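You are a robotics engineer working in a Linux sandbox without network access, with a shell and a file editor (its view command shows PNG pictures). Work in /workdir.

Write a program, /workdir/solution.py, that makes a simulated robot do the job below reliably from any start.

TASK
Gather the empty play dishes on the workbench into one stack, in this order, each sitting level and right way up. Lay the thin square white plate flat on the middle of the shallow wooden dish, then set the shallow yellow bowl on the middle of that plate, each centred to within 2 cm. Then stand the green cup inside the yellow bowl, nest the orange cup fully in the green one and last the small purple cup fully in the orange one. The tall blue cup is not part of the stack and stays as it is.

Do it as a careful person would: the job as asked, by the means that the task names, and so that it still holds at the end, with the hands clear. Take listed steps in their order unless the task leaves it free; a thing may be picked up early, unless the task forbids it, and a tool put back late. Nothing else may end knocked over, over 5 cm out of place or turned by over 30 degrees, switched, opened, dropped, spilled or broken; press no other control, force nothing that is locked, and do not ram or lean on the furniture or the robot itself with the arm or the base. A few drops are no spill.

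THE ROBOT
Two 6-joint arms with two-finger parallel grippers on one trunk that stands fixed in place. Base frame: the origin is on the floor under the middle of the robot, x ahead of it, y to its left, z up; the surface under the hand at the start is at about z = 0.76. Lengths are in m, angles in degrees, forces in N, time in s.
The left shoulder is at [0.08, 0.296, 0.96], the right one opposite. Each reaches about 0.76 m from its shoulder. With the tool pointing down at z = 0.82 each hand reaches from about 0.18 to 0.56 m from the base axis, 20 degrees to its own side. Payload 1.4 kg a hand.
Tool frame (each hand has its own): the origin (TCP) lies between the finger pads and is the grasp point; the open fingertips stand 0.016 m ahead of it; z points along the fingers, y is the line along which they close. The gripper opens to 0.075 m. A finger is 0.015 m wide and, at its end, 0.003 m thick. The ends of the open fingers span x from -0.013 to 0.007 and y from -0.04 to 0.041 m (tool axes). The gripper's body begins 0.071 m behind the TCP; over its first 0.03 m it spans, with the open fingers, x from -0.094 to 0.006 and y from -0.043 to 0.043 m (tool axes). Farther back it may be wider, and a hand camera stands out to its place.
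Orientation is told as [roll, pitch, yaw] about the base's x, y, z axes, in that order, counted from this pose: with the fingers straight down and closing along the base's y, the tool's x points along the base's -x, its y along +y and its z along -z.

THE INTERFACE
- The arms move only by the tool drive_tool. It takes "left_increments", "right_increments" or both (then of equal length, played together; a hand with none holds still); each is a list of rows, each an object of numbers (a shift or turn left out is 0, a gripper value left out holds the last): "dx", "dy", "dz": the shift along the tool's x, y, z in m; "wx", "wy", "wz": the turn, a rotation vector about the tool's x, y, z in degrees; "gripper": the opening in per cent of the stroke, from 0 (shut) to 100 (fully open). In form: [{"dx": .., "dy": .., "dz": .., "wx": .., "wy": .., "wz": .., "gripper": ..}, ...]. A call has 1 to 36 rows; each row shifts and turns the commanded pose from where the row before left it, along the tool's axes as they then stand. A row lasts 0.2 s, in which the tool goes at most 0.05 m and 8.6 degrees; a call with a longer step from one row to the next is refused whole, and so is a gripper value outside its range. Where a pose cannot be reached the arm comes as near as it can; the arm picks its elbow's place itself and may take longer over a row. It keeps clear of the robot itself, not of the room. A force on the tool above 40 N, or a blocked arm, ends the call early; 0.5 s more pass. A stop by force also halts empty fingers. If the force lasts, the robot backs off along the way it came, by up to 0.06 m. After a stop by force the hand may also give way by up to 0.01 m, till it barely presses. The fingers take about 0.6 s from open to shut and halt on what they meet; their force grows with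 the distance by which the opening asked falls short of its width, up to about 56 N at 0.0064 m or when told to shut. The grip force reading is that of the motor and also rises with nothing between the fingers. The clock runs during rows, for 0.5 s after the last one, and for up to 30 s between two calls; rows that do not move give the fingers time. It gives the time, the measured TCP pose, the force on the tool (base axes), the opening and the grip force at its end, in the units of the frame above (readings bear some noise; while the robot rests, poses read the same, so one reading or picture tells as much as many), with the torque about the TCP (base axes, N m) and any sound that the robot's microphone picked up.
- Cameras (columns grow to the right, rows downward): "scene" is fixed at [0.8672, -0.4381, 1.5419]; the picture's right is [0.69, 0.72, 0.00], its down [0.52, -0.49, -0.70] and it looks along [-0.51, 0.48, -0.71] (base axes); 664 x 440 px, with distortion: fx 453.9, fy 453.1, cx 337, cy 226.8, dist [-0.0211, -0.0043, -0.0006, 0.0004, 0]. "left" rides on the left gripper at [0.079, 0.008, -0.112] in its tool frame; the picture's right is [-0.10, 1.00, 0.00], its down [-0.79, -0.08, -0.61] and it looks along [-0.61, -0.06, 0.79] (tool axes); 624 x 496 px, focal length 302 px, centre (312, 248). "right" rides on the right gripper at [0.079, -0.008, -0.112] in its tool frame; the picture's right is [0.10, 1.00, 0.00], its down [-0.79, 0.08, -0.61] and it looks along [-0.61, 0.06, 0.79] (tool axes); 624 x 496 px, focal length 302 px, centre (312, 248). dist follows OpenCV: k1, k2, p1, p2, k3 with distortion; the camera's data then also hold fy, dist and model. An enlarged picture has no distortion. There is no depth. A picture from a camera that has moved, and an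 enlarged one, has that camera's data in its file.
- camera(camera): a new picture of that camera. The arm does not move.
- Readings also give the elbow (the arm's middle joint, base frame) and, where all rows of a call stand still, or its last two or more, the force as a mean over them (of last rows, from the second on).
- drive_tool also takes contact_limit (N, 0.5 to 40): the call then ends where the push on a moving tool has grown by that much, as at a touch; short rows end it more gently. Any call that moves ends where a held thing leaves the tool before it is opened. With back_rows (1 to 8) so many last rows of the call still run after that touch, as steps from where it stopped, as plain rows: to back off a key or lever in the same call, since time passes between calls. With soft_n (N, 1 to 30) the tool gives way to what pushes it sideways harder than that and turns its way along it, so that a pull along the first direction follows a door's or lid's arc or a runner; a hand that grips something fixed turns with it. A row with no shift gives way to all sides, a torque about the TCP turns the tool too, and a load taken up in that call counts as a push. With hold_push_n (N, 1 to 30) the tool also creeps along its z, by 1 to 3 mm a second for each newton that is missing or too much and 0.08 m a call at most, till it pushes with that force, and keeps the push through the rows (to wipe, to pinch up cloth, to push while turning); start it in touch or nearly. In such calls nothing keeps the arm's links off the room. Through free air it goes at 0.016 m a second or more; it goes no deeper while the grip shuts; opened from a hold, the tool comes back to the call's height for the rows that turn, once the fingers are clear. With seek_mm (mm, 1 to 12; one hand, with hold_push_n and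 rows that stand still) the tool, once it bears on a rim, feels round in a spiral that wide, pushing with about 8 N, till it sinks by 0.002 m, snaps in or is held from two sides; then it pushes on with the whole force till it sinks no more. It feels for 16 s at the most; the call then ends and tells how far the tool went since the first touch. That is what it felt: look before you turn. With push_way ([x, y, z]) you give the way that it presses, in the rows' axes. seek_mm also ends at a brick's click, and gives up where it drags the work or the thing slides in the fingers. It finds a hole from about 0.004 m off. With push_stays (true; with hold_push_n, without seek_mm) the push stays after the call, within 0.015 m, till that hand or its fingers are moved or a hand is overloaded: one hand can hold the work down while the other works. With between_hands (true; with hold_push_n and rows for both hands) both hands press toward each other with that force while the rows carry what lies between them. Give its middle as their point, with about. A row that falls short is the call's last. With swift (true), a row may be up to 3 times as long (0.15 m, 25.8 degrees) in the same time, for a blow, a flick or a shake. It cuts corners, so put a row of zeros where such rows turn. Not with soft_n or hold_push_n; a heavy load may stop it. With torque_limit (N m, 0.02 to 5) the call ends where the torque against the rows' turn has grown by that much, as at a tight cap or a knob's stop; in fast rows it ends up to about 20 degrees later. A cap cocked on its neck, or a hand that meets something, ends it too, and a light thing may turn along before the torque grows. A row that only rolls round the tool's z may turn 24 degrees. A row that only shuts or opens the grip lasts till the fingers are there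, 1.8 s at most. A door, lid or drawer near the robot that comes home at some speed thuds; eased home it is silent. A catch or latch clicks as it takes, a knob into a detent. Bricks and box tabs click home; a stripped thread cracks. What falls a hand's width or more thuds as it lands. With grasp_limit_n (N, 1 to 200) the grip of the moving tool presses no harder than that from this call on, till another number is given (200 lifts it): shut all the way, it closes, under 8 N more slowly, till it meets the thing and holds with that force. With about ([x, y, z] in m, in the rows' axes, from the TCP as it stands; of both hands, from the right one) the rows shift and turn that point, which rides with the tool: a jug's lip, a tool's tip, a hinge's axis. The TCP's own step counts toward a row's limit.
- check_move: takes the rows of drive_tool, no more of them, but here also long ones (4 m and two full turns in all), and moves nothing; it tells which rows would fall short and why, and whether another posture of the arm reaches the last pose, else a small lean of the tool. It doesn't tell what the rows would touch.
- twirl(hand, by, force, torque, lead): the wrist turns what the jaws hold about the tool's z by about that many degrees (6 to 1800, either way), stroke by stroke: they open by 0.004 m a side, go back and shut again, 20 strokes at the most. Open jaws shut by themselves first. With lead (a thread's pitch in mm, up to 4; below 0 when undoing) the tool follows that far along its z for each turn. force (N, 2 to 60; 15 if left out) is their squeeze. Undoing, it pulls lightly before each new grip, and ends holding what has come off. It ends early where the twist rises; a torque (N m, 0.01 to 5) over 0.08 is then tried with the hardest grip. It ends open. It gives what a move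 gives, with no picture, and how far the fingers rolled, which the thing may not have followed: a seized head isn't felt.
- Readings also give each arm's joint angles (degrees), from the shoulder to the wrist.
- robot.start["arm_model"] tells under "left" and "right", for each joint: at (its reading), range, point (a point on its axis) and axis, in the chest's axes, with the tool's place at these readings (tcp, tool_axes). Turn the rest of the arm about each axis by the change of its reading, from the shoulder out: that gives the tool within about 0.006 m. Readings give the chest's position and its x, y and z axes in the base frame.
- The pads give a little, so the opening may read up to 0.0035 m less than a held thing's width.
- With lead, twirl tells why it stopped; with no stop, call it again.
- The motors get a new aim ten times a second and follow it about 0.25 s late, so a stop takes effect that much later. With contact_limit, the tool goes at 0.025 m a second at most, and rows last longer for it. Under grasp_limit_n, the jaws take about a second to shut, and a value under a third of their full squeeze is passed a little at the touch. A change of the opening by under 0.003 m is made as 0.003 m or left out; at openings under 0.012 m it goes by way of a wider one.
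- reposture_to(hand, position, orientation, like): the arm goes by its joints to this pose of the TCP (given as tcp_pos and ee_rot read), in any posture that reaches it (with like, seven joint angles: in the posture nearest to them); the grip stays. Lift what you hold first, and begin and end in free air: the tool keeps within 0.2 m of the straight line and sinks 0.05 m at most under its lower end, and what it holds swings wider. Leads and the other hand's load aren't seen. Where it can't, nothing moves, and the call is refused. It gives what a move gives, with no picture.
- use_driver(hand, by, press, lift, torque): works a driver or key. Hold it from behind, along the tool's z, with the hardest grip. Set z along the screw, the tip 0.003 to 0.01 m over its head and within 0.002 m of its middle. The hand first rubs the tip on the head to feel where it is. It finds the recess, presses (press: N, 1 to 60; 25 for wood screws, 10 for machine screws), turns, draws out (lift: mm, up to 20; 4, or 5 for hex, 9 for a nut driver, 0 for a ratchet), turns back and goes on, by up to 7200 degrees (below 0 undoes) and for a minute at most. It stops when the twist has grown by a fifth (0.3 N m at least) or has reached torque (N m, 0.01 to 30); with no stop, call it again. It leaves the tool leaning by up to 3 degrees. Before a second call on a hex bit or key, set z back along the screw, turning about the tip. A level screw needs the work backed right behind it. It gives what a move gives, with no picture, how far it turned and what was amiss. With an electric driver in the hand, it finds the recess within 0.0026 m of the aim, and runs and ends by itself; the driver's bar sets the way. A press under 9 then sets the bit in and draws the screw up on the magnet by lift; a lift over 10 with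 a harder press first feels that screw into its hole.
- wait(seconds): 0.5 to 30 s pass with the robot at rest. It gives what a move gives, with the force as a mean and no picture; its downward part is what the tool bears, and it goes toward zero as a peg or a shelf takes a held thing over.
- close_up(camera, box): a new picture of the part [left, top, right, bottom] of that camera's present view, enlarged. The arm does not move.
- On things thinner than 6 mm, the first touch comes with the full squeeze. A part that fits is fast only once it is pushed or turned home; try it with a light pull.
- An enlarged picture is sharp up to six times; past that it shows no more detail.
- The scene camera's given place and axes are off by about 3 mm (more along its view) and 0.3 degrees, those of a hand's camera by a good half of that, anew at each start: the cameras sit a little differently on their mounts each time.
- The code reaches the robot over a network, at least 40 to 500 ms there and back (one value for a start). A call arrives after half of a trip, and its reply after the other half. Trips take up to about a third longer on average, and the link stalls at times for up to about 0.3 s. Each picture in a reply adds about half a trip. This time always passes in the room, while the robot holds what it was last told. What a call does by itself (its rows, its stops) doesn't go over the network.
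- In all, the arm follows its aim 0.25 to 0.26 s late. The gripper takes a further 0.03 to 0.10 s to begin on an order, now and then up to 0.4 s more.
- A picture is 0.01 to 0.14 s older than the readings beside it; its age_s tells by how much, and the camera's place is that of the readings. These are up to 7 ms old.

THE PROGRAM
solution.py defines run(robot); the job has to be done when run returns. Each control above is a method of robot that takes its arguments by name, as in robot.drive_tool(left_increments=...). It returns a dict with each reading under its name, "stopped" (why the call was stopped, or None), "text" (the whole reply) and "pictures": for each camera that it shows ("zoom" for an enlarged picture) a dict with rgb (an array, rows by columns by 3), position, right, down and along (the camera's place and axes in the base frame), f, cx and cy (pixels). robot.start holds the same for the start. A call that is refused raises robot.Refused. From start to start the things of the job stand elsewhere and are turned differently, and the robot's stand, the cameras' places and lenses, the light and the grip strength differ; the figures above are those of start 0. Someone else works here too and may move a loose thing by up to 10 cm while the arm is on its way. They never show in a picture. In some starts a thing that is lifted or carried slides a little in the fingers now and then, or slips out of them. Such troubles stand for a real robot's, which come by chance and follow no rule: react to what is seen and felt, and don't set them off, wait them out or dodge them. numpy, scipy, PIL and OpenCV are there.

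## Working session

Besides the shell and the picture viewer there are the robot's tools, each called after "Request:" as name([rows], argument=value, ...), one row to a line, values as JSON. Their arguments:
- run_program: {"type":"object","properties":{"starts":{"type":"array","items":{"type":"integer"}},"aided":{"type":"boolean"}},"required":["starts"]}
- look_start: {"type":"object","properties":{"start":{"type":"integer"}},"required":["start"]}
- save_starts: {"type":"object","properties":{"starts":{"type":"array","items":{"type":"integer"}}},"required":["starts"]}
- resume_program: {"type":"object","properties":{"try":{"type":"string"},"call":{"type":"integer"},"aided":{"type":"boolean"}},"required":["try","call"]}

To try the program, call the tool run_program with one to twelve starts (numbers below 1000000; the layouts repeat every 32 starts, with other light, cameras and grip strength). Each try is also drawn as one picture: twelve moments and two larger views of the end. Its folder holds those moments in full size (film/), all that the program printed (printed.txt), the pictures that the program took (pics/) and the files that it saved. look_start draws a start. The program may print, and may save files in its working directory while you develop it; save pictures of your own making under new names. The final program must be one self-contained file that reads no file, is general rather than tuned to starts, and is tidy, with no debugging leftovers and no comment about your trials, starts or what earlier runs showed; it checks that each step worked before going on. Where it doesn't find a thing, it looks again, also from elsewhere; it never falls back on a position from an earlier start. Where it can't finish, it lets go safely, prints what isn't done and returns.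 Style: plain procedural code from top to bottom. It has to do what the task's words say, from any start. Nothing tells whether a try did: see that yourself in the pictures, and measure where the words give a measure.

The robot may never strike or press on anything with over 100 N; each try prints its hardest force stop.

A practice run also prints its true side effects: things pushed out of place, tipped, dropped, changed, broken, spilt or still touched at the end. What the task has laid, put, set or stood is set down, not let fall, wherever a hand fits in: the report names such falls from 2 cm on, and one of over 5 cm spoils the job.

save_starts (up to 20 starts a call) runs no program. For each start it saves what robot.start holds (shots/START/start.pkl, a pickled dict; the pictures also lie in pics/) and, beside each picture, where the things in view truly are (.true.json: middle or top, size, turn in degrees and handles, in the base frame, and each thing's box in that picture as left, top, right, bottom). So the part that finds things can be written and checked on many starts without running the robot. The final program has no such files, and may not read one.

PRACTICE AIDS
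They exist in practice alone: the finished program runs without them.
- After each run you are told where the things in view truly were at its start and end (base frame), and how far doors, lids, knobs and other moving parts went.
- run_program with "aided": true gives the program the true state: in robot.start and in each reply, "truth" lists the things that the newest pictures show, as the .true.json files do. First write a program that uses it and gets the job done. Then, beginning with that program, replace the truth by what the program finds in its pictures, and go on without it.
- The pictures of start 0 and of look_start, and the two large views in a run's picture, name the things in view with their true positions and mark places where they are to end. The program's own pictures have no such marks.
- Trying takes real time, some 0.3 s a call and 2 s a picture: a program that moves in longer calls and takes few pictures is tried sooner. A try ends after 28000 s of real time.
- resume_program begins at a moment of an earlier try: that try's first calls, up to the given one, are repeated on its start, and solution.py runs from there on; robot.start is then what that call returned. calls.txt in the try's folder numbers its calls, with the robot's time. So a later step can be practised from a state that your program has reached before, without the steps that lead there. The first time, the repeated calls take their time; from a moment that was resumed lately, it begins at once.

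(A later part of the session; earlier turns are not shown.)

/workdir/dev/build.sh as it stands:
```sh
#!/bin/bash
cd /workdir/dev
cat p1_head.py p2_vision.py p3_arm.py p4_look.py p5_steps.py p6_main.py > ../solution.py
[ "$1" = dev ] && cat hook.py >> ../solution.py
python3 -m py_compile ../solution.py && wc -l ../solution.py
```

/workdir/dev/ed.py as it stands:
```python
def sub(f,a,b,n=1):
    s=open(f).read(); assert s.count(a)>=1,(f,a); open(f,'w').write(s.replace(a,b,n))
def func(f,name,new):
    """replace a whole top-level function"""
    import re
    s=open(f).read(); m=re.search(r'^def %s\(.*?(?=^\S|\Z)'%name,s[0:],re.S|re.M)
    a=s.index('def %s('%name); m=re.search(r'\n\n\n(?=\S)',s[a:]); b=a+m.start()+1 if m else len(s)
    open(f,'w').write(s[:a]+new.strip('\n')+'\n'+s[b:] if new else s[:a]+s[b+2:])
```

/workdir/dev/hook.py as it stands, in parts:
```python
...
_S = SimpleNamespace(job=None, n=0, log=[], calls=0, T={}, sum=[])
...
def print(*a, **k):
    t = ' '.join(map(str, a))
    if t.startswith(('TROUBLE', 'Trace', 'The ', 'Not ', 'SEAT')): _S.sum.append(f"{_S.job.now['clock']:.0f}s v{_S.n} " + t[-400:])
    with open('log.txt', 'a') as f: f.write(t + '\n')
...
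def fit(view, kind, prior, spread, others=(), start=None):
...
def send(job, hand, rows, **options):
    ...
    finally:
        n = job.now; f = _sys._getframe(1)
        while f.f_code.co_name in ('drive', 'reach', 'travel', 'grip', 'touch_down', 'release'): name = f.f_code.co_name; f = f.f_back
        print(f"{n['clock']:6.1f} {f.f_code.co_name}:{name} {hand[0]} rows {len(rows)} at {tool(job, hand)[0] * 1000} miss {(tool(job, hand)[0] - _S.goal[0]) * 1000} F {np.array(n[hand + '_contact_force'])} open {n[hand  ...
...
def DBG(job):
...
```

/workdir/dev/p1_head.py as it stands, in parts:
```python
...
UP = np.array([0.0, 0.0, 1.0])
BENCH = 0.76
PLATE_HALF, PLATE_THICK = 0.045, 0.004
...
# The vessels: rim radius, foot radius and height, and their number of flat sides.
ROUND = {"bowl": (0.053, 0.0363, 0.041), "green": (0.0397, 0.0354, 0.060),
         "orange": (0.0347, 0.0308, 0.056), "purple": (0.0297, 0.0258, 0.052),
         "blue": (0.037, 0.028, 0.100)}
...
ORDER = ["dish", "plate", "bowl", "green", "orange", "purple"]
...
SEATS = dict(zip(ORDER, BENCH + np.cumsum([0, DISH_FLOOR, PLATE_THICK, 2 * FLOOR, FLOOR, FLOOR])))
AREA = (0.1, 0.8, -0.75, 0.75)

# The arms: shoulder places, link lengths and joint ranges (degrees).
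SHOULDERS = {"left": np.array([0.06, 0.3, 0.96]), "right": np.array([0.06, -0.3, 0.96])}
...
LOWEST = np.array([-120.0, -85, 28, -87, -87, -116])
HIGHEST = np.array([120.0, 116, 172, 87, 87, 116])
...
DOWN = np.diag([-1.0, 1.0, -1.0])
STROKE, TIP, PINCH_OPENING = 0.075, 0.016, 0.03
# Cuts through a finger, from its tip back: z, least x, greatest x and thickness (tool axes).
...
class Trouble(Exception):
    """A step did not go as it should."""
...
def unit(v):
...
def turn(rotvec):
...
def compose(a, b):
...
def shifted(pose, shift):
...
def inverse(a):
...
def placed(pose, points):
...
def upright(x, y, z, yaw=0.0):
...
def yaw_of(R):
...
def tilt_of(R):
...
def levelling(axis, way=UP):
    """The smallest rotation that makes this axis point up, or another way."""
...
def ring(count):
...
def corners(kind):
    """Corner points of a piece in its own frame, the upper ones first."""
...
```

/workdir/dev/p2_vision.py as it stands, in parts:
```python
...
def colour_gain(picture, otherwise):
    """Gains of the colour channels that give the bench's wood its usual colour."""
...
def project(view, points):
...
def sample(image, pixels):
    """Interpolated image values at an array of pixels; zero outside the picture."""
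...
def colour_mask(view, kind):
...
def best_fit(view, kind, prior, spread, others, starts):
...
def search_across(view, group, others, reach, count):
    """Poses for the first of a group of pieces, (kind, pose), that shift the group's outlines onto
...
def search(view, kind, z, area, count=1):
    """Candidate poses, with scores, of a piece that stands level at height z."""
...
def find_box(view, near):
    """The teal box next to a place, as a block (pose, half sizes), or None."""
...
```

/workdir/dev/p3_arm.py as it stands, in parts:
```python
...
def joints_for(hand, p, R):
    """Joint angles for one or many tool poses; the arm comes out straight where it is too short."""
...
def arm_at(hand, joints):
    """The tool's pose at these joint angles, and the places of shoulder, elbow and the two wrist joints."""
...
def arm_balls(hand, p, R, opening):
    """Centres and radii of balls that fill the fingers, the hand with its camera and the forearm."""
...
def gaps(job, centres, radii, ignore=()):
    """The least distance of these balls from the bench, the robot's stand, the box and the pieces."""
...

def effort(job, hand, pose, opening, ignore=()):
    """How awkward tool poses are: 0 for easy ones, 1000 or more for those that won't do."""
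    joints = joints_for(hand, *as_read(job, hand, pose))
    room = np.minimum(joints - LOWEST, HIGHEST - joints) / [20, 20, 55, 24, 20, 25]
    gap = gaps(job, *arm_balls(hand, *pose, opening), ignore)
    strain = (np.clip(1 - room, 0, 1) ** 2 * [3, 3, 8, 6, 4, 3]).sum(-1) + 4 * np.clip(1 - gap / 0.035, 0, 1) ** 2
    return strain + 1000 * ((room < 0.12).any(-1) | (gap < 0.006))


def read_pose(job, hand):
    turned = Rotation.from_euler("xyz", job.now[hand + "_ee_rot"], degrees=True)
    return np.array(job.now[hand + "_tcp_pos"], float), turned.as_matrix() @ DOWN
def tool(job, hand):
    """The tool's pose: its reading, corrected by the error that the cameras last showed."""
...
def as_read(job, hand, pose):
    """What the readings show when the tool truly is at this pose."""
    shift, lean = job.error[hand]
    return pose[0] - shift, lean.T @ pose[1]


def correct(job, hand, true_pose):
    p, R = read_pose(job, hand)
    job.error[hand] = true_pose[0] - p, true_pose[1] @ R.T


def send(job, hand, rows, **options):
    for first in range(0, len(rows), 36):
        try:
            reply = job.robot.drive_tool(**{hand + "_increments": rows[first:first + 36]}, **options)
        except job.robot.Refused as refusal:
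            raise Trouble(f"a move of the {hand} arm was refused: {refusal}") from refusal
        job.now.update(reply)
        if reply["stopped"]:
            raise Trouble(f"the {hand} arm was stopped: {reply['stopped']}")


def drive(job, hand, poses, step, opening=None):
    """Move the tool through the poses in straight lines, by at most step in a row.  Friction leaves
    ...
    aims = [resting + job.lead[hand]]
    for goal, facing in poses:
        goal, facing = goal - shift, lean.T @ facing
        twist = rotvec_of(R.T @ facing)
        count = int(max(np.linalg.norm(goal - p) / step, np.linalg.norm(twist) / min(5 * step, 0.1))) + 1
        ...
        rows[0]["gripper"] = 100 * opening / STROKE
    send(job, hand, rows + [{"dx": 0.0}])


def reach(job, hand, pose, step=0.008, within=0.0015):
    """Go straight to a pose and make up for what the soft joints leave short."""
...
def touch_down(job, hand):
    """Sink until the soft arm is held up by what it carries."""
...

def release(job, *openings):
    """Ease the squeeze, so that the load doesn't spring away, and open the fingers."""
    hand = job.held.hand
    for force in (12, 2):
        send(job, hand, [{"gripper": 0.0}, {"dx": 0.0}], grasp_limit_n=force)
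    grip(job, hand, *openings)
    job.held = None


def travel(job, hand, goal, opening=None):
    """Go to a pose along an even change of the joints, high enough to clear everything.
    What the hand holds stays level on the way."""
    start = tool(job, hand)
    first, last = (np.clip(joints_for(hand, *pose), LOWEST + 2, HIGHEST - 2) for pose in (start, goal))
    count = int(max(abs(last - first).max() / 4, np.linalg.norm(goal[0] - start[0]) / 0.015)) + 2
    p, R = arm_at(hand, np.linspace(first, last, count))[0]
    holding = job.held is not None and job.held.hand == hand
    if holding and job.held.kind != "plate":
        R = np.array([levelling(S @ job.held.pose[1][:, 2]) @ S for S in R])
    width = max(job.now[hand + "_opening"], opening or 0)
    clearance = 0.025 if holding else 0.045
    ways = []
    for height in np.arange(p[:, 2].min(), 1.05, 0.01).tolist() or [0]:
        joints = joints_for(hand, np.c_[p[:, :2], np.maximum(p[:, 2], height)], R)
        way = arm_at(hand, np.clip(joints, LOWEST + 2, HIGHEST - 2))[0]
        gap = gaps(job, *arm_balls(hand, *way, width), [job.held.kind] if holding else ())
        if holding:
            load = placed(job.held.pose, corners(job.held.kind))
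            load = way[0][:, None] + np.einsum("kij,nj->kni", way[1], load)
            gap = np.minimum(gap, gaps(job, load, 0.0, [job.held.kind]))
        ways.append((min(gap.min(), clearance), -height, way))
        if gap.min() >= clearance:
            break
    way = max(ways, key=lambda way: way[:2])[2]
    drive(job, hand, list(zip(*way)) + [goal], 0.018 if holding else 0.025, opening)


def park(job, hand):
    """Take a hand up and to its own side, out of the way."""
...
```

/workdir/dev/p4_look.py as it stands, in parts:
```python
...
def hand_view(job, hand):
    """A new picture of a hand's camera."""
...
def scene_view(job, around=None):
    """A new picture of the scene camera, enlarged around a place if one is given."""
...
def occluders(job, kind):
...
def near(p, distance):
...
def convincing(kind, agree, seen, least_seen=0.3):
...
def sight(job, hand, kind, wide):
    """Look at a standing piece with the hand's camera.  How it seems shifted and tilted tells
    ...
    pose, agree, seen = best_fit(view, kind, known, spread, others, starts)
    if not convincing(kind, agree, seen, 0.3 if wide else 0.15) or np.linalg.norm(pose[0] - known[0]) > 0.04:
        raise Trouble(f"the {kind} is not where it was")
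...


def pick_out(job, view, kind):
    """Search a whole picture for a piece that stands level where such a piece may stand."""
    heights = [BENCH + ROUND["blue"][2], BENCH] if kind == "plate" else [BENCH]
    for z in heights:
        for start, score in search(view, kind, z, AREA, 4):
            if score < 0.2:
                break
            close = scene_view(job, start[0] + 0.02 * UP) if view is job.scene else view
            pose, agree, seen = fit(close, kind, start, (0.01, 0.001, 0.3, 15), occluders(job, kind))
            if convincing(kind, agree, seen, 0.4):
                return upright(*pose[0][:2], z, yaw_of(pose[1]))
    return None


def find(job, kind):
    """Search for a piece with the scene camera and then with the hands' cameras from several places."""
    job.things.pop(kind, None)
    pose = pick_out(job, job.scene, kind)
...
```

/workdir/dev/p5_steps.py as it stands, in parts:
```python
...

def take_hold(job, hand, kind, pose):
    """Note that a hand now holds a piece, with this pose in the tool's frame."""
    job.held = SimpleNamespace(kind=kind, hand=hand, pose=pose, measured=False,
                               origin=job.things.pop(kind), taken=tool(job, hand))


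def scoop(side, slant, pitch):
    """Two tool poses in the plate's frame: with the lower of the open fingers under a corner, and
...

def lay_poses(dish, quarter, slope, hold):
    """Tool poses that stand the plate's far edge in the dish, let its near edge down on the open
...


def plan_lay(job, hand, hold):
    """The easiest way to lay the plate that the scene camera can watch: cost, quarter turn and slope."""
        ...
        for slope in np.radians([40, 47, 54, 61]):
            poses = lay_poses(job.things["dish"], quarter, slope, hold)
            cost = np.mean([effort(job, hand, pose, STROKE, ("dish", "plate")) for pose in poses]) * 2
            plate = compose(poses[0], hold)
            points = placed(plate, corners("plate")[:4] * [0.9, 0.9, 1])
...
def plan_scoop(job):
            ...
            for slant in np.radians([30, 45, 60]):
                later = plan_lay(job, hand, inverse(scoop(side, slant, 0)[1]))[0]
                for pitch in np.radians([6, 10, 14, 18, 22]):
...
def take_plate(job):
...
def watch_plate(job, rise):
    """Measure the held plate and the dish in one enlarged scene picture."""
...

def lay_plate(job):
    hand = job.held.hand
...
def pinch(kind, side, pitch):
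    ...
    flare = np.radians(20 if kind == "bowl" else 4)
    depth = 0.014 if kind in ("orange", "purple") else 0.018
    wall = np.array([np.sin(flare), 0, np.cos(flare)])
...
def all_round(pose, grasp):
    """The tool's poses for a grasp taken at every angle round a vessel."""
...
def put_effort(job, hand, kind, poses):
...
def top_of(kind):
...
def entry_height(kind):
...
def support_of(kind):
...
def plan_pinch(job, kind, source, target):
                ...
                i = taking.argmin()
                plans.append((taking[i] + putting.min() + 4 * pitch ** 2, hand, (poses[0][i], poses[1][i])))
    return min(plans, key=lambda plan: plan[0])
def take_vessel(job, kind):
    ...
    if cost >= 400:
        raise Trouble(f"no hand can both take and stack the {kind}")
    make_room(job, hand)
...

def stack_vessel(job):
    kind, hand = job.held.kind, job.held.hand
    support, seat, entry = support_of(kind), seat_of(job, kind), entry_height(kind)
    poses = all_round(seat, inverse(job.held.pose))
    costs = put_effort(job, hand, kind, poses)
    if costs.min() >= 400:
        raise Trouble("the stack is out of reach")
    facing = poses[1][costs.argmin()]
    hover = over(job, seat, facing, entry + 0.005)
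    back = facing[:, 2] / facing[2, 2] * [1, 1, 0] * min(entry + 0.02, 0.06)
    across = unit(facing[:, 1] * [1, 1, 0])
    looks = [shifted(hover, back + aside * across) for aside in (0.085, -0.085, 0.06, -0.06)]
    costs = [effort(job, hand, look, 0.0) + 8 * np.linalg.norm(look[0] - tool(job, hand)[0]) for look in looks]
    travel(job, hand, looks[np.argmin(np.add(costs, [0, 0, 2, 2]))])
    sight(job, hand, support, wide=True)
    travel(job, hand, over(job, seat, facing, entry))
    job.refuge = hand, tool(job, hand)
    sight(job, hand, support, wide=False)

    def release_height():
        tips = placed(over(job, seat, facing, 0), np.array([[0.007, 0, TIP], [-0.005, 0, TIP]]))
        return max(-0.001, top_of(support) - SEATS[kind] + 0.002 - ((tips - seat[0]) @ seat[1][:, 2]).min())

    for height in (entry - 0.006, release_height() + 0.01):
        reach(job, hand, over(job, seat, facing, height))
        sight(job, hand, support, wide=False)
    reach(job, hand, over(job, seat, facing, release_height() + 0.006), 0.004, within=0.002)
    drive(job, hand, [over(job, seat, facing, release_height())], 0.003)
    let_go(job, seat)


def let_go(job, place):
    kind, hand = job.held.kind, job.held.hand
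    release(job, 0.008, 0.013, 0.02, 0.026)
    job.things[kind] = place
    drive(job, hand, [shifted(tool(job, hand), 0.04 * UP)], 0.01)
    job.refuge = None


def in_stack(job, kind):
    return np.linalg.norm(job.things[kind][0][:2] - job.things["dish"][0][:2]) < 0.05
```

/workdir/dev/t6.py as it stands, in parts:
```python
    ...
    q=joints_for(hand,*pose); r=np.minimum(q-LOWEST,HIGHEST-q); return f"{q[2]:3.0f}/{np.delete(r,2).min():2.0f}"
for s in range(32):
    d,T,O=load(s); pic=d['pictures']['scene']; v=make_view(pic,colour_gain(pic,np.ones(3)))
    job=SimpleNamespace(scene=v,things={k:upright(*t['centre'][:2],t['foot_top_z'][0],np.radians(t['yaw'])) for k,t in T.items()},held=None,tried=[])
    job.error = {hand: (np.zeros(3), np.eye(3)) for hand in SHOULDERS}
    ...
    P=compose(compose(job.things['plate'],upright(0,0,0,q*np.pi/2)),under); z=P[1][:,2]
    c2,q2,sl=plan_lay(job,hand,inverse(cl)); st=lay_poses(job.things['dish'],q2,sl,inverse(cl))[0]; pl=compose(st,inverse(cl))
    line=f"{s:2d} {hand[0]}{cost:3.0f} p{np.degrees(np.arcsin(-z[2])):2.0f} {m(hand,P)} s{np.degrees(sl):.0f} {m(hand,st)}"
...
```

```bash
cd /workdir/dev; python3 - <<'E'
from ed import *
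sub('p1_head.py','''ROUND = {"bowl": (0.053, 0.0363, 0.041), "green": (0.0397, 0.0354, 0.060),
         "orange": (0.0347, 0.0308, 0.056), "purple": (0.0297, 0.0258, 0.052),''','''ROUND = {"bowl": (0.0525, 0.0363, 0.041), "green": (0.0399, 0.0355, 0.060),
         "orange": (0.0347, 0.0307, 0.056), "purple": (0.0293, 0.0255, 0.052),''')
sub('p1_head.py','STROKE, TIP, PINCH_OPENING = 0.075, 0.016, 0.03','STROKE, TIP, PINCH_OPENING, LAY_OPENING = 0.075, 0.016, 0.03, 0.05')
sub('p1_head.py','''AREA = (0.1, 0.8, -0.75, 0.75)
''','''NESTED = ("orange", "purple")
AREA = (0.1, 0.8, -0.75, 0.75)
MOST_TRIES = 7
''')

func('p3_arm.py','effort','''
def effort(job, hand, pose, opening, ignore=()):
    """How awkward tool poses are: 0 for easy ones, 1000 or more for those that won't do.
    Ways of holding the hand that were already tried on the present piece count against them."""
    joints = joints_for(hand, *as_read(job, hand, pose))
    room = np.minimum(joints - LOWEST, HIGHEST - joints) / [20, 20, 55, 24, 20, 25]
    gap = gaps(job, *arm_balls(hand, *pose, opening), ignore)
    strain = (np.clip(1 - room, 0, 1) ** 2 * [3, 3, 8, 6, 4, 3]).sum(-1) + 4 * np.clip(1 - gap / 0.035, 0, 1) ** 2
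    strain += sum(np.exp(5 * ((pose[1] * R).sum((-1, -2)) - 3)) for R in job.tried[job.kind])
    return strain + 1000 * ((room < 0.12).any(-1) | (gap < 0.006))
''')
func('p3_arm.py','send','''
def send(job, hand, rows, **options):
    job.active = hand
    try:
        reply = job.robot.drive_tool(**{hand + "_increments": rows}, **options)
    except job.robot.Refused as refusal:
        raise Trouble(f"a move of the {hand} arm was refused: {refusal}") from refusal
    job.now.update(reply)
    if reply["stopped"]:
        raise Trouble(f"the {hand} arm was stopped: {reply['stopped']}")
''')
sub('p3_arm.py','''    shift, lean = job.error[hand]
    p, R = read_pose(job, hand)
    resting''','''    p, R = read_pose(job, hand)
    resting''')
sub('p3_arm.py','''    for goal, facing in poses:
        goal, facing = goal - shift, lean.T @ facing
''','''    for pose in poses:
        goal, facing = as_read(job, hand, pose)
''')
sub('p3_arm.py','''    send(job, hand, rows + [{"dx": 0.0}])


def reach''','''    for first in range(0, len(rows), 35):
        last = min(first + 35, len(rows))
        send(job, hand, rows[first:last] + [{"dx": 0.0}])
        if np.linalg.norm(read_pose(job, hand)[0] - way[last][0]) > 0.04:
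            raise Trouble(f"the {hand} arm cannot follow its way")


def reach''')
func('p3_arm.py','grip','''
def grip(job, hand, *openings, force=200):
    rows = [{"gripper": 100 * opening / STROKE} for opening in openings]
    send(job, hand, rows + [{"dx": 0.0}], grasp_limit_n=force)
''')
func('p3_arm.py','release','''
def release(job, *openings):
    """Ease the squeeze, so that the load doesn't spring away, and open the fingers."""
    hand = job.held.hand
    grip(job, hand, 0.0, force=12)
    grip(job, hand, 0.0, force=2)
    job.held = None
    grip(job, hand, *openings, force=2)
''')
func('p3_arm.py','travel','''
def travel(job, hand, goal, opening=None):
    """Go to a pose along an even change of the joints, high enough to clear everything.
    A vessel in the hand stays level on the way."""
    shift, lean = job.error[hand]
    ends = read_pose(job, hand), as_read(job, hand, goal)
    first, last = (np.clip(joints_for(hand, *pose), LOWEST + 2, HIGHEST - 2) for pose in ends)
    count = int(max(abs(last - first).max() / 4, np.linalg.norm(ends[1][0] - ends[0][0]) / 0.015)) + 2
    p, R = arm_at(hand, np.linspace(first, last, count))[0]
    held = job.held if job.held is not None and job.held.hand == hand else None
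    if held and held.kind != "plate":
        R = np.array([levelling(S @ held.pose[1][:, 2], lean.T @ UP) @ S for S in R])
    width = max(job.now[hand + "_opening"], opening or 0)
    clearance = 0.025 if held else 0.045
    ways = []
    for height in np.arange(p[:, 2].min(), 1.05, 0.01).tolist() or [0]:
        joints = joints_for(hand, np.c_[p[:, :2], np.maximum(p[:, 2], height)], R)
        places, facings = arm_at(hand, np.clip(joints, LOWEST + 2, HIGHEST - 2))[0]
        way = places + shift, lean @ facings
        gap = gaps(job, *arm_balls(hand, *way, width))
        if held:
            load = way[0][:, None] + np.einsum("kij,nj->kni", way[1], placed(held.pose, corners(held.kind)))
            gap = np.minimum(gap, gaps(job, load, 0.0))
        ways.append((min(gap.min(), clearance), -height, way))
        if gap.min() >= clearance:
            break
    way = max(ways, key=lambda way: way[:2])[2]
    drive(job, hand, list(zip(*way)) + [goal], 0.018 if held else 0.025, opening)
''')

# ---- plate
func('p5_steps.py','take_hold','''
def take_hold(job, hand, kind, pose):
    """Note that a hand now holds a piece, with this pose in the tool's frame."""
    del job.things[kind]
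    job.held = SimpleNamespace(kind=kind, hand=hand, pose=pose, measured=False, taken=tool(job, hand))
''')
func('p5_steps.py','lay_poses','''
def lay_poses(seat, quarter, slope, hold):
    """Tool poses for laying the plate on a seat: its far edge stands; the loosened fingers follow it
    a little; its near edge sinks on the open lower finger (two poses); that finger is drawn out; the
    hand is clear."""
    flat = seat[1] @ turn(quarter * np.pi / 2 * UP)
    R = flat @ turn([0, slope, 0])
    ahead = flat[:, 0]
    edge = seat[0] + (PLATE_HALF - 0.009) * ahead
    stood = compose((edge - PLATE_HALF * R[:, 0], R), inverse(hold))
    deeper = shifted(stood, 0.006 * ahead - 0.003 * UP)
    opened = shifted(deeper, -LAY_OPENING / 2 * R[:, 2])
    start = placed(opened, np.array([0.001, 0, TIP]))[2] - edge[2]
    sunk = []
    for drop in np.array([0.5, 1]) * (start - 0.016):
        height = 2 * PLATE_HALF * np.sin(slope) + opened[0][2] - stood[0][2] - drop
        run = np.sqrt(4 * PLATE_HALF ** 2 - height ** 2) - 2 * PLATE_HALF * np.cos(slope)
        sunk.append(shifted(deeper, (LAY_OPENING / 2 * np.sin(slope) + 0.003 - run) * ahead - drop * UP))
    drawn = shifted(sunk[1], -0.03 * ahead + 0.002 * UP)
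    return stood, deeper, *sunk, drawn, shifted(drawn, -0.005 * ahead + 0.05 * UP)
''')
sub('p5_steps.py','''def plan_lay(job, hand, hold):''','''def plan_lay(job, hand, hold, seat):''')
sub('p5_steps.py','''            poses = lay_poses(job.things["dish"], quarter, slope, hold)
            cost = np.mean([effort(job, hand, pose, STROKE, ("dish", "plate")) for pose in poses]) * 2
''','''            poses = lay_poses(seat, quarter, slope, hold)
            cost = 2 * effort(job, hand, tuple(map(np.array, zip(*poses))), LAY_OPENING, ("dish", "plate")).mean()
''')
sub('p5_steps.py','inverse(scoop(side, slant, 0)[1]))[0]','inverse(scoop(side, slant, 0)[1]), seat_of(job, "plate"))[0]')
func('p5_steps.py','lay_plate','''
def let_plate_down(job, poses):
    hand = job.held.hand
    _, deeper, midway, lowered, drawn, away = poses
    release(job, 0.008, 0.014)
    job.refuge = hand, away
    drive(job, hand, [deeper], 0.004)
    grip(job, hand, 0.022, 0.03, 0.04, LAY_OPENING)
    DBG(job)
    drive(job, hand, [midway, shifted(lowered, 0.003 * UP)], 0.004)
    reach(job, hand, lowered, 0.004, within=0.003)
    DBG(job)
    drive(job, hand, [drawn], 0.004)
    drive(job, hand, [away], 0.015)
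    job.refuge = None


def lay_plate(job):
    hand, seat = job.held.hand, seat_of(job, "plate")
    cost, quarter, slope = plan_lay(job, hand, job.held.pose, seat)
    if cost >= 300:
        raise Trouble("the dish is out of reach")
    poses = lay_poses(seat, quarter, slope, job.held.pose)
    stood = poses[0]
    travel(job, hand, shifted(stood, 0.04 * UP))
    job.refuge = hand, tool(job, hand)
    watch_plate(job, 0.003)
    reach(job, hand, shifted(stood, 0.016 * UP), within=0.002)
    watch_plate(job, 0.002)
    reach(job, hand, shifted(stood, 0.007 * UP), 0.005, within=0.002)
    touch_down(job, hand)
    lowest = placed(compose(tool(job, hand), job.held.pose), corners("plate"))[:, 2].min()
    correct(job, hand, shifted(tool(job, hand), (SEATS["plate"] - 0.002 - lowest) * UP))
    drive(job, hand, [shifted(stood, 0.008 * UP)], 0.005)
    watch_plate(job, 0.001)
    reach(job, hand, shifted(stood, 0.005 * UP), 0.005, within=0.002)
    drive(job, hand, [shifted(stood, -0.002 * UP)], 0.003)
    DBG(job)
    job.things["plate"] = seat
    let_plate_down(job, poses)
''')

# ---- vessels
sub('p5_steps.py','depth = 0.014 if kind in ("orange", "purple") else 0.018','depth = 0.0125 if kind in NESTED else 0.018')
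func('p5_steps.py','stack_vessel','''
def stack_vessel(job):
    kind, hand = job.held.kind, job.held.hand
    support, seat, entry = support_of(kind), seat_of(job, kind), entry_height(kind)
    poses = all_round(seat, inverse(job.held.pose))
    costs = put_effort(job, hand, kind, poses)
    facing = poses[1][costs.argmin()]
    hover = over(job, seat, facing, entry + 0.005)
    back = facing[:, 2] / facing[2, 2] * [1, 1, 0] * min(entry + 0.02, 0.06)
    across = unit(facing[:, 1] * [1, 1, 0])
    looks = [shifted(hover, back + aside * across) for aside in (0.085, -0.085, 0.06, -0.06)]
    costs = [effort(job, hand, look, 0.0) + 8 * np.linalg.norm(look[0] - tool(job, hand)[0]) for look in looks]
    travel(job, hand, looks[np.argmin(np.add(costs, [0, 0, 2, 2]))])
    sight(job, hand, support, wide=True)
    travel(job, hand, over(job, seat, facing, entry))
    job.refuge = hand, tool(job, hand)
    sight(job, hand, support, wide=False)
    reach(job, hand, over(job, seat, facing, entry - 0.006))
    sight(job, hand, support, wide=False)
    if kind in NESTED:
        tips = placed(over(job, seat, facing, 0), np.array([[0.007, 0, TIP], [-0.005, 0, TIP]]))
        lowest = top_of(support) - SEATS[kind] + 0.004 - ((tips - seat[0]) @ seat[1][:, 2]).min()
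        reach(job, hand, over(job, seat, facing, entry - 0.012), within=0.002)
        drive(job, hand, [over(job, seat, facing, lowest + 0.012)], 0.005)
        sight(job, hand, support, wide=False)
        drive(job, hand, [over(job, seat, facing, lowest)], 0.003)
        let_go(job, seat, 0.011)
    else:
        reach(job, hand, over(job, seat, facing, 0.009), within=0.002)
        sight(job, hand, support, wide=False)
        reach(job, hand, over(job, seat, facing, 0.006), 0.004)
        drive(job, hand, [over(job, seat, facing, -0.001)], 0.002)
        if kind == "green":
            level_in_bowl(job, seat, facing)
        let_go(job, seat, 0.008, 0.013, 0.02, 0.026)


def level_in_bowl(job, seat, facing):
    """The bowl's sloping wall holds the green cup at any small tilt, so it is set straight before it is let go."""
    hand = job.held.hand
    for _ in range(3):
        sight(job, hand, "bowl", wide=False)
        p, R = compose(tool(job, hand), job.held.pose)
        print("SEAT level", (p - seat[0]) * 1000, tilt_of(R), _S.T["green"]["tilt"], np.array(_S.T["green"]["centre"]) * 1000 - np.array(_S.T["bowl"]["centre"]) * 1000)
        if tilt_of(R) < 1.5 and p[2] - seat[0][2] < 0.003:
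            return
        drive(job, hand, [over(job, seat, facing, np.clip(p[2] - seat[0][2] - 0.003, -0.001, 0.002))], 0.002)
''')
func('p5_steps.py','let_go','''
def let_go(job, place, *openings):
    kind, hand = job.held.kind, job.held.hand
    job.things[kind] = place
    release(job, *openings)
    drive(job, hand, [shifted(tool(job, hand), 0.04 * UP)], 0.01)
    job.refuge = None


def bare_spots(job):
    """Places on the bench that show nothing but wood, those that both hands reach best first."""
    view = scene_view(job)
    wood = colour_mask(view, "dish")
    spots = [upright(x, y, BENCH) for x in np.arange(0.3, 0.5, 0.03) for y in np.arange(-0.4, 0.41, 0.04)]
    disc = np.vstack([radius * ring(16) for radius in (0.02, 0.045, 0.07)])
    taken = np.array([pose[0] for pose in job.things.values()] + [np.zeros(3)])
    spots = [spot for spot in spots if np.linalg.norm((taken - spot[0])[:, :2], axis=1).min() > 0.13
             and sample(wood, project(view, (spot[0] + disc)[None])).mean() > 0.9]
    return sorted(spots, key=lambda spot: np.linalg.norm(spot[0][:2] - [0.38, 0]))


def set_aside(job):
    """Set what a hand holds down on a bare part of the bench."""
    kind, hand = job.held.kind, job.held.hand
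    for spot in bare_spots(job):
        if kind == "plate":
            cost, quarter, slope = plan_lay(job, hand, job.held.pose, spot)
            poses = lay_poses(spot, quarter, slope, job.held.pose)
            pose = poses[0]
        else:
            poses = all_round(spot, inverse(job.held.pose))
            costs = effort(job, hand, poses, PINCH_OPENING)
            cost, pose = 5 * costs.min(), (poses[0][costs.argmin()], poses[1][costs.argmin()])
        if cost < 15:
            break
    else:
        raise Trouble(f"there is no room to set the {kind} down")
    travel(job, hand, shifted(pose, 0.03 * UP))
    reach(job, hand, shifted(pose, 0.014 * UP), within=0.004)
    touch_down(job, hand)
    correct(job, hand, shifted(tool(job, hand), (pose[0][2] - 0.002 - tool(job, hand)[0][2]) * UP))
    if kind == "plate":
        job.things[kind] = spot
        let_plate_down(job, poses)
    else:
        let_go(job, spot, 0.008, 0.013, 0.02, 0.026)


def place(job):
    """Put the held piece on the stack.  If that is a strain for this hand, leave it to the other."""
    kind, hand = job.held.kind, job.held.hand
    if kind == "plate":
        lay_plate(job)
    elif put_effort(job, hand, kind, all_round(seat_of(job, kind), inverse(job.held.pose))).min() > RELAY:
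        set_aside(job)
    else:
        stack_vessel(job)
''')
sub('p5_steps.py','''plans.append((taking[i] + putting.min() + 4 * pitch ** 2,''','''plans.append((taking[i] + min(putting.min(), 2 * RELAY) + 4 * pitch ** 2,''')
sub('p5_steps.py','no hand can both take and stack the','no hand can take the')
sub('p1_head.py','MOST_TRIES = 7\n','MOST_TRIES = 7\n# The effort (see there) beyond which a hand leaves the stacking of a vessel to the other one.\nRELAY = 5.0\n')

# ---- looking
sub('p4_look.py','''    if not convincing(kind, agree, seen, 0.3 if wide else 0.15) or np.linalg.norm(pose[0] - known[0]) > 0.04:''','''    sure = convincing(kind, agree, seen) if wide else agree > 0.45 and seen > 0.15
    if not sure or np.linalg.norm(pose[0] - known[0]) > 0.04:''')
func('p4_look.py','pick_out','''
def pick_out(job, view, kind):
    """Search a whole picture for a piece that stands level where such a piece may stand."""
    places = [(BENCH + ROUND["blue"][2], AREA)] if kind == "plate" else []
    places += [(BENCH, AREA)]
    if kind != "dish" and "dish" in job.things:
        places += [(SEATS[kind], near(job.things["dish"][0], 0.04))]
    for z, area in places:
        for start, score in search(view, kind, z, area, 4):
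            if score < 0.2:
                break
            close = scene_view(job, start[0] + 0.02 * UP) if view is job.scene else view
            pose, agree, seen = fit(close, kind, start, (0.01, 0.001, 0.3, 15), occluders(job, kind))
            if convincing(kind, agree, seen, 0.4):
                return upright(*pose[0][:2], z, yaw_of(pose[1]))
    return None
''')
E
cat > p6_main.py <<'E'


# ---------------------------------------------------------------- the job

def begin(robot):
    job = SimpleNamespace(robot=robot, now=dict(robot.start), things={}, box=None, held=None, refuge=None,
                          kind="plate", active="left", tried={kind: [] for kind in ORDER})
    job.error = {hand: (np.zeros(3), np.eye(3)) for hand in SHOULDERS}
    job.lead = {hand: np.zeros(6) for hand in SHOULDERS}
    job.gain = {name: colour_gain(picture, np.ones(3)) for name, picture in robot.start["pictures"].items()}
    return job


def still_there(job, view, kind):
    """Whether a level piece is seen about where it was; its place is brought up to date."""
    known = job.things[kind]
    starts = [known] + [start for start, _ in search(view, kind, known[0][2], near(known[0], 0.025))]
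    fits = [fit(view, kind, start, (0.005, 0.0005, 0.3, 5), occluders(job, kind)) for start in starts]
    pose, agree, seen = max(fits, key=lambda result: result[1])
    if convincing(kind, agree, seen):
        job.things[kind] = upright(*pose[0][:2], known[0][2], yaw_of(pose[1]))
    return convincing(kind, agree, seen)


def measure(job, view, kind):
    """Measure how a piece sits in the stack.  Returns whether it is seen there."""
    if kind in ("plate", "bowl") and still_there(job, view, kind):
        return True
    known, others = job.things[kind], occluders(job, kind)
    seat = seat_of(job, kind) if support_of(kind) in job.things else known
    spread = (0.003, 0.008, 4, 10) if kind in NESTED else (0.004, 0.002, 4, 10) if kind == "green" else (0.01, 0.003, 6, 10)
    starts = [known] + search_across(view, [(kind, known)], others, 0.03, 1)
    pose, agree, seen = best_fit(view, kind, (seat[0], known[1]), spread, others, starts)
    if convincing(kind, agree, seen):
        job.things[kind] = pose
    return convincing(kind, agree, seen)


def stacked(job):
    """The pieces that lie on the dish, from the bottom up."""
    return [kind for kind in ORDER[1:] if kind in job.things and "dish" in job.things and in_stack(job, kind)]


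def fault(job, kind):
    """What is wrong with a piece's place in the stack, or None."""
    if kind not in stacked(job) or support_of(kind) not in ["dish"] + stacked(job):
        return "is not in the stack"
    p, R = compose(inverse(seat_of(job, kind)), job.things[kind])
    if p[2] > 0.008:
        return "does not sit all the way down"
    if np.hypot(*p[:2]) > (0.019 if kind == "plate" else 0.015):
        return "is off the middle"
    if tilt_of(R) > (8 if kind in NESTED else 4):
        return f"is tilted by {tilt_of(R):.0f} degrees"
    return None


def check_stack(job):
    """Find the dish and measure what lies on it.  A top piece that is not seen there is forgotten."""
    view = scene_view(job, job.things["dish"][0] + 0.03 * UP) if "dish" in job.things else None
    if view is None or not still_there(job, view, "dish"):
        load = {kind: job.things.pop(kind) for kind in stacked(job)}
        before = job.things.get("dish")
        find(job, "dish")
        job.things.update({kind: shifted(pose, job.things["dish"][0] - before[0]) for kind, pose in load.items()})
        view = scene_view(job, job.things["dish"][0] + 0.03 * UP)
    stack = stacked(job)
    for kind in stack:
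        if not measure(job, view, kind) and kind == stack[-1]:
            del job.things[kind]
    DBG2(job)


def survey(job):
    """Take the free hands out of the way and look where everything is."""
    for hand in SHOULDERS:
        if job.held is None or job.held.hand != hand:
            park(job, hand)
    scene_view(job)
    if not job.things:
        find(job, "plate")
    if job.things.get("plate", (UP,))[0][2] == BENCH + ROUND["blue"][2]:
        job.things["blue"] = upright(*job.things["plate"][0][:2], BENCH)
    check_stack(job)
    job.box = job.box or find_box(job.scene, job.things["dish"][0])
    if job.held is None:
        for kind in ORDER[1:]:
            if kind not in stacked(job) and not (kind in job.things and still_there(job, job.scene, kind)):
                find(job, kind)


def next_piece(job):
    """The top piece of the stack if it is worth setting again, else the first that is missing, or None."""
    stack = stacked(job)
    if job.held is None and stack and stack[-1] != "plate" and fault(job, stack[-1]) and len(job.tried[stack[-1]]) < 4:
        return stack[-1]
    return next((kind for kind in ORDER[1:] if kind not in stack), None)


def back_off(job):
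    """Get the hands away from the pieces after a step went wrong."""
    if job.held is not None:
        grip(job, job.held.hand, 0.0, 0.0)
        if job.now[job.held.hand + "_opening"] < 0.0007:
            job.held = None
    if job.refuge is not None:
        hand, pose = job.refuge
        job.refuge = None
        drive(job, hand, [pose], 0.008)
    if job.held is not None:
        travel(job, job.held.hand, shifted(job.held.taken, 0.035 * UP))


def give_up(job):
    """Empty the hands safely and take them clear."""
    for _ in range(3):
        try:
            back_off(job)
            if job.held is not None:
                set_aside(job)
            for hand in SHOULDERS:
                park(job, hand)
            return
        except Trouble as trouble:
            print(f"Could not let go: {trouble}.")


def run(robot):
    job = begin(robot)
    while len(job.tried[job.kind]) < MOST_TRIES:
        try:
            back_off(job)
            survey(job)
            kind = next_piece(job)
            if kind is None:
                break
            job.kind = kind
            if job.held is not None and job.held.kind != kind:
                set_aside(job)
                continue
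            if job.held is None:
                take_plate(job) if kind == "plate" else take_vessel(job, kind)
            place(job)
        except Trouble as trouble:
            print(f"Trying again: {trouble}.")
            DBG3(job, trouble)
        job.tried[job.kind].append(tool(job, job.active)[1])
    else:
        give_up(job)
    faults = [f"the {kind} {fault(job, kind)}" for kind in ORDER[1:] if fault(job, kind)]
    print("Not done: " + "; ".join(faults) + "." if faults else "The stack is complete.")
E
python3 - <<'E'
from ed import *
sub('hook.py',"('TROUBLE', 'Trace', 'The ', 'Not ', 'SEAT')","('Trying', 'Could', 'Trace', 'The ', 'Not ', 'SUM')")
sub('hook.py',"'touch_down', 'release')","'touch_down', 'release', 'let_go')")
s=open('hook.py').read()
s+='''def DBG2(job):
    line = []
    for k in stacked(job):
        if support_of(k) not in job.things or k not in _S.T: continue
        p, R = compose(inverse(seat_of(job, k)), job.things[k]); t = _S.T[k]
        line.append(f"{k[:2]} {np.hypot(*p[:2]) * 1000:.0f}/{np.hypot(*(np.array(t['centre']) - _S.T[support_of(k)]['centre'])[:2]) * 1000:.0f}mm {tilt_of(job.things[k][1]):.0f}/{t['tilt']}d" + (f" z{p[2]*1000:.0f}" if k in NESTED else ''))
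    if line: print('SEAT', ' | '.join(line))
def DBG3(job, trouble):
    if 'stopped' in str(trouble):
        job.now.update(job.robot.wait(seconds=1)); scene_view(job); hand_view(job, job.active); t = _S.T.get(job.kind)
        print('SUM state', job.kind, job.now[job.active + '_opening'], tool(job, job.active)[0] * 1000, t['centre'], t['tilt'])
'''
open('hook.py','w').write(s)
E
./build.sh dev
```

```text
1382 ../solution.py
```

```bash
cd /workdir/dev; python3 - <<'E'
from ed import *
func('p5_steps.py','place','''
def place(job):
    """Put the held piece on the stack.  If that is a strain and another grasp does better, set it aside for that."""
    kind, hand = job.held.kind, job.held.hand
    if kind == "plate":
        return lay_plate(job)
    seat = seat_of(job, kind)
    cost = put_effort(job, hand, kind, all_round(seat, inverse(job.held.pose))).min()
    if cost > RELAY and cost > plan_pinch(job, kind, MIDDLE, seat)[0] + 1:
        return set_aside(job)
    if cost >= 400:
        raise Trouble("the stack is out of reach")
    return stack_vessel(job)
''')
sub('p5_steps.py','np.linalg.norm(spot[0][:2] - [0.38, 0])','np.linalg.norm(spot[0] - MIDDLE[0])')
sub('p1_head.py','RELAY = 5.0\n','RELAY = 5.0\n# A place on the bench that both hands reach with ease.\nMIDDLE = np.array([0.38, 0, BENCH]), np.eye(3)\n')
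sub('p5_steps.py','print("SEAT level",','DBG4("SEAT level",')
open('hook.py','a').write('DBG4 = print\n')
open('build.sh','w').write('''#!/bin/bash
cd /workdir/dev
cat p1_head.py p2_vision.py p3_arm.py p4_look.py p5_steps.py p6_main.py > /tmp/all.py
if [ "$1" = dev ]; then cat /tmp/all.py hook.py > ../solution.py; else grep -v '^ *DBG' /tmp/all.py > ../solution.py; fi
python3 -m py_compile ../solution.py && wc -l ../solution.py
''')
s=open('t6.py').read().replace("held=None,tried=[])","held=None,kind='plate',tried={'plate':[]})").replace("plan_lay(job,hand,inverse(cl))","plan_lay(job,hand,inverse(cl),seat_of(job,'plate'))").replace("lay_poses(job.things['dish'],","lay_poses(seat_of(job,'plate'),").replace("for s in range(32)","for s in map(int,sys.argv[1:])")
open('t6.py','w').write(s)
E
./build.sh dev; python3 t6.py 1 13 14 29; cat > st.sh <<'E'
#!/bin/bash
# st.sh run-number : short summary of each start
for d in /workdir/runs/$1_*; do echo "== $(basename $d) $(grep -o '^ *[0-9]*\.[0-9] ' $d/log.txt | tail -1)"; grep -h "^SEAT dbg" $d/log.txt | cut -c10- | sed 's/  */ /g' | tr '\n' ';'; echo; grep -h "^SEAT [lp]" $d/log.txt | cut -c6- | sed 's/  */ /g; s/\(\.[0-9]\)[0-9]*/\1/g' | awk '/^level/{print} !/^level/{n=split($0,a,"|"); printf "%s%s\n", (n>1?a[n-1]"|":""), a[n]; last=$0} END{print "END " last}'; done
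E
chmod +x st.sh
```

```text
1388 ../solution.py
 1 r  6 p10 135/17 s61  87/73 |l  1 t20  97/28  72/25 |l  3 t44  90/44  78/67 |r  3 t44 109/46  81/70 |r  3 t44  87/67  80/69
13 r  8 p10 135/17 s40 119/35 |l  5 t47 105/74  58/52 |l  8 t52 113/48  53/52 |r  2 t36 109/50  77/65 |r  2 t44  86/69  89/74
14 r 12 p22 142/19 s61 141/14 |r  0 t20  97/25  88/29 |r  0 t13  80/24 104/34 |r  0 t 4 114/43 103/39 |r  0 t 4  95/40 103/39
29 l  1 p 6  83/26 s54  82/64 |l  4 t55  90/45  74/58 |l  6 t52 122/36  59/55 |r  4 t52  94/40  77/65 |r  4 t52  89/60  76/64
```

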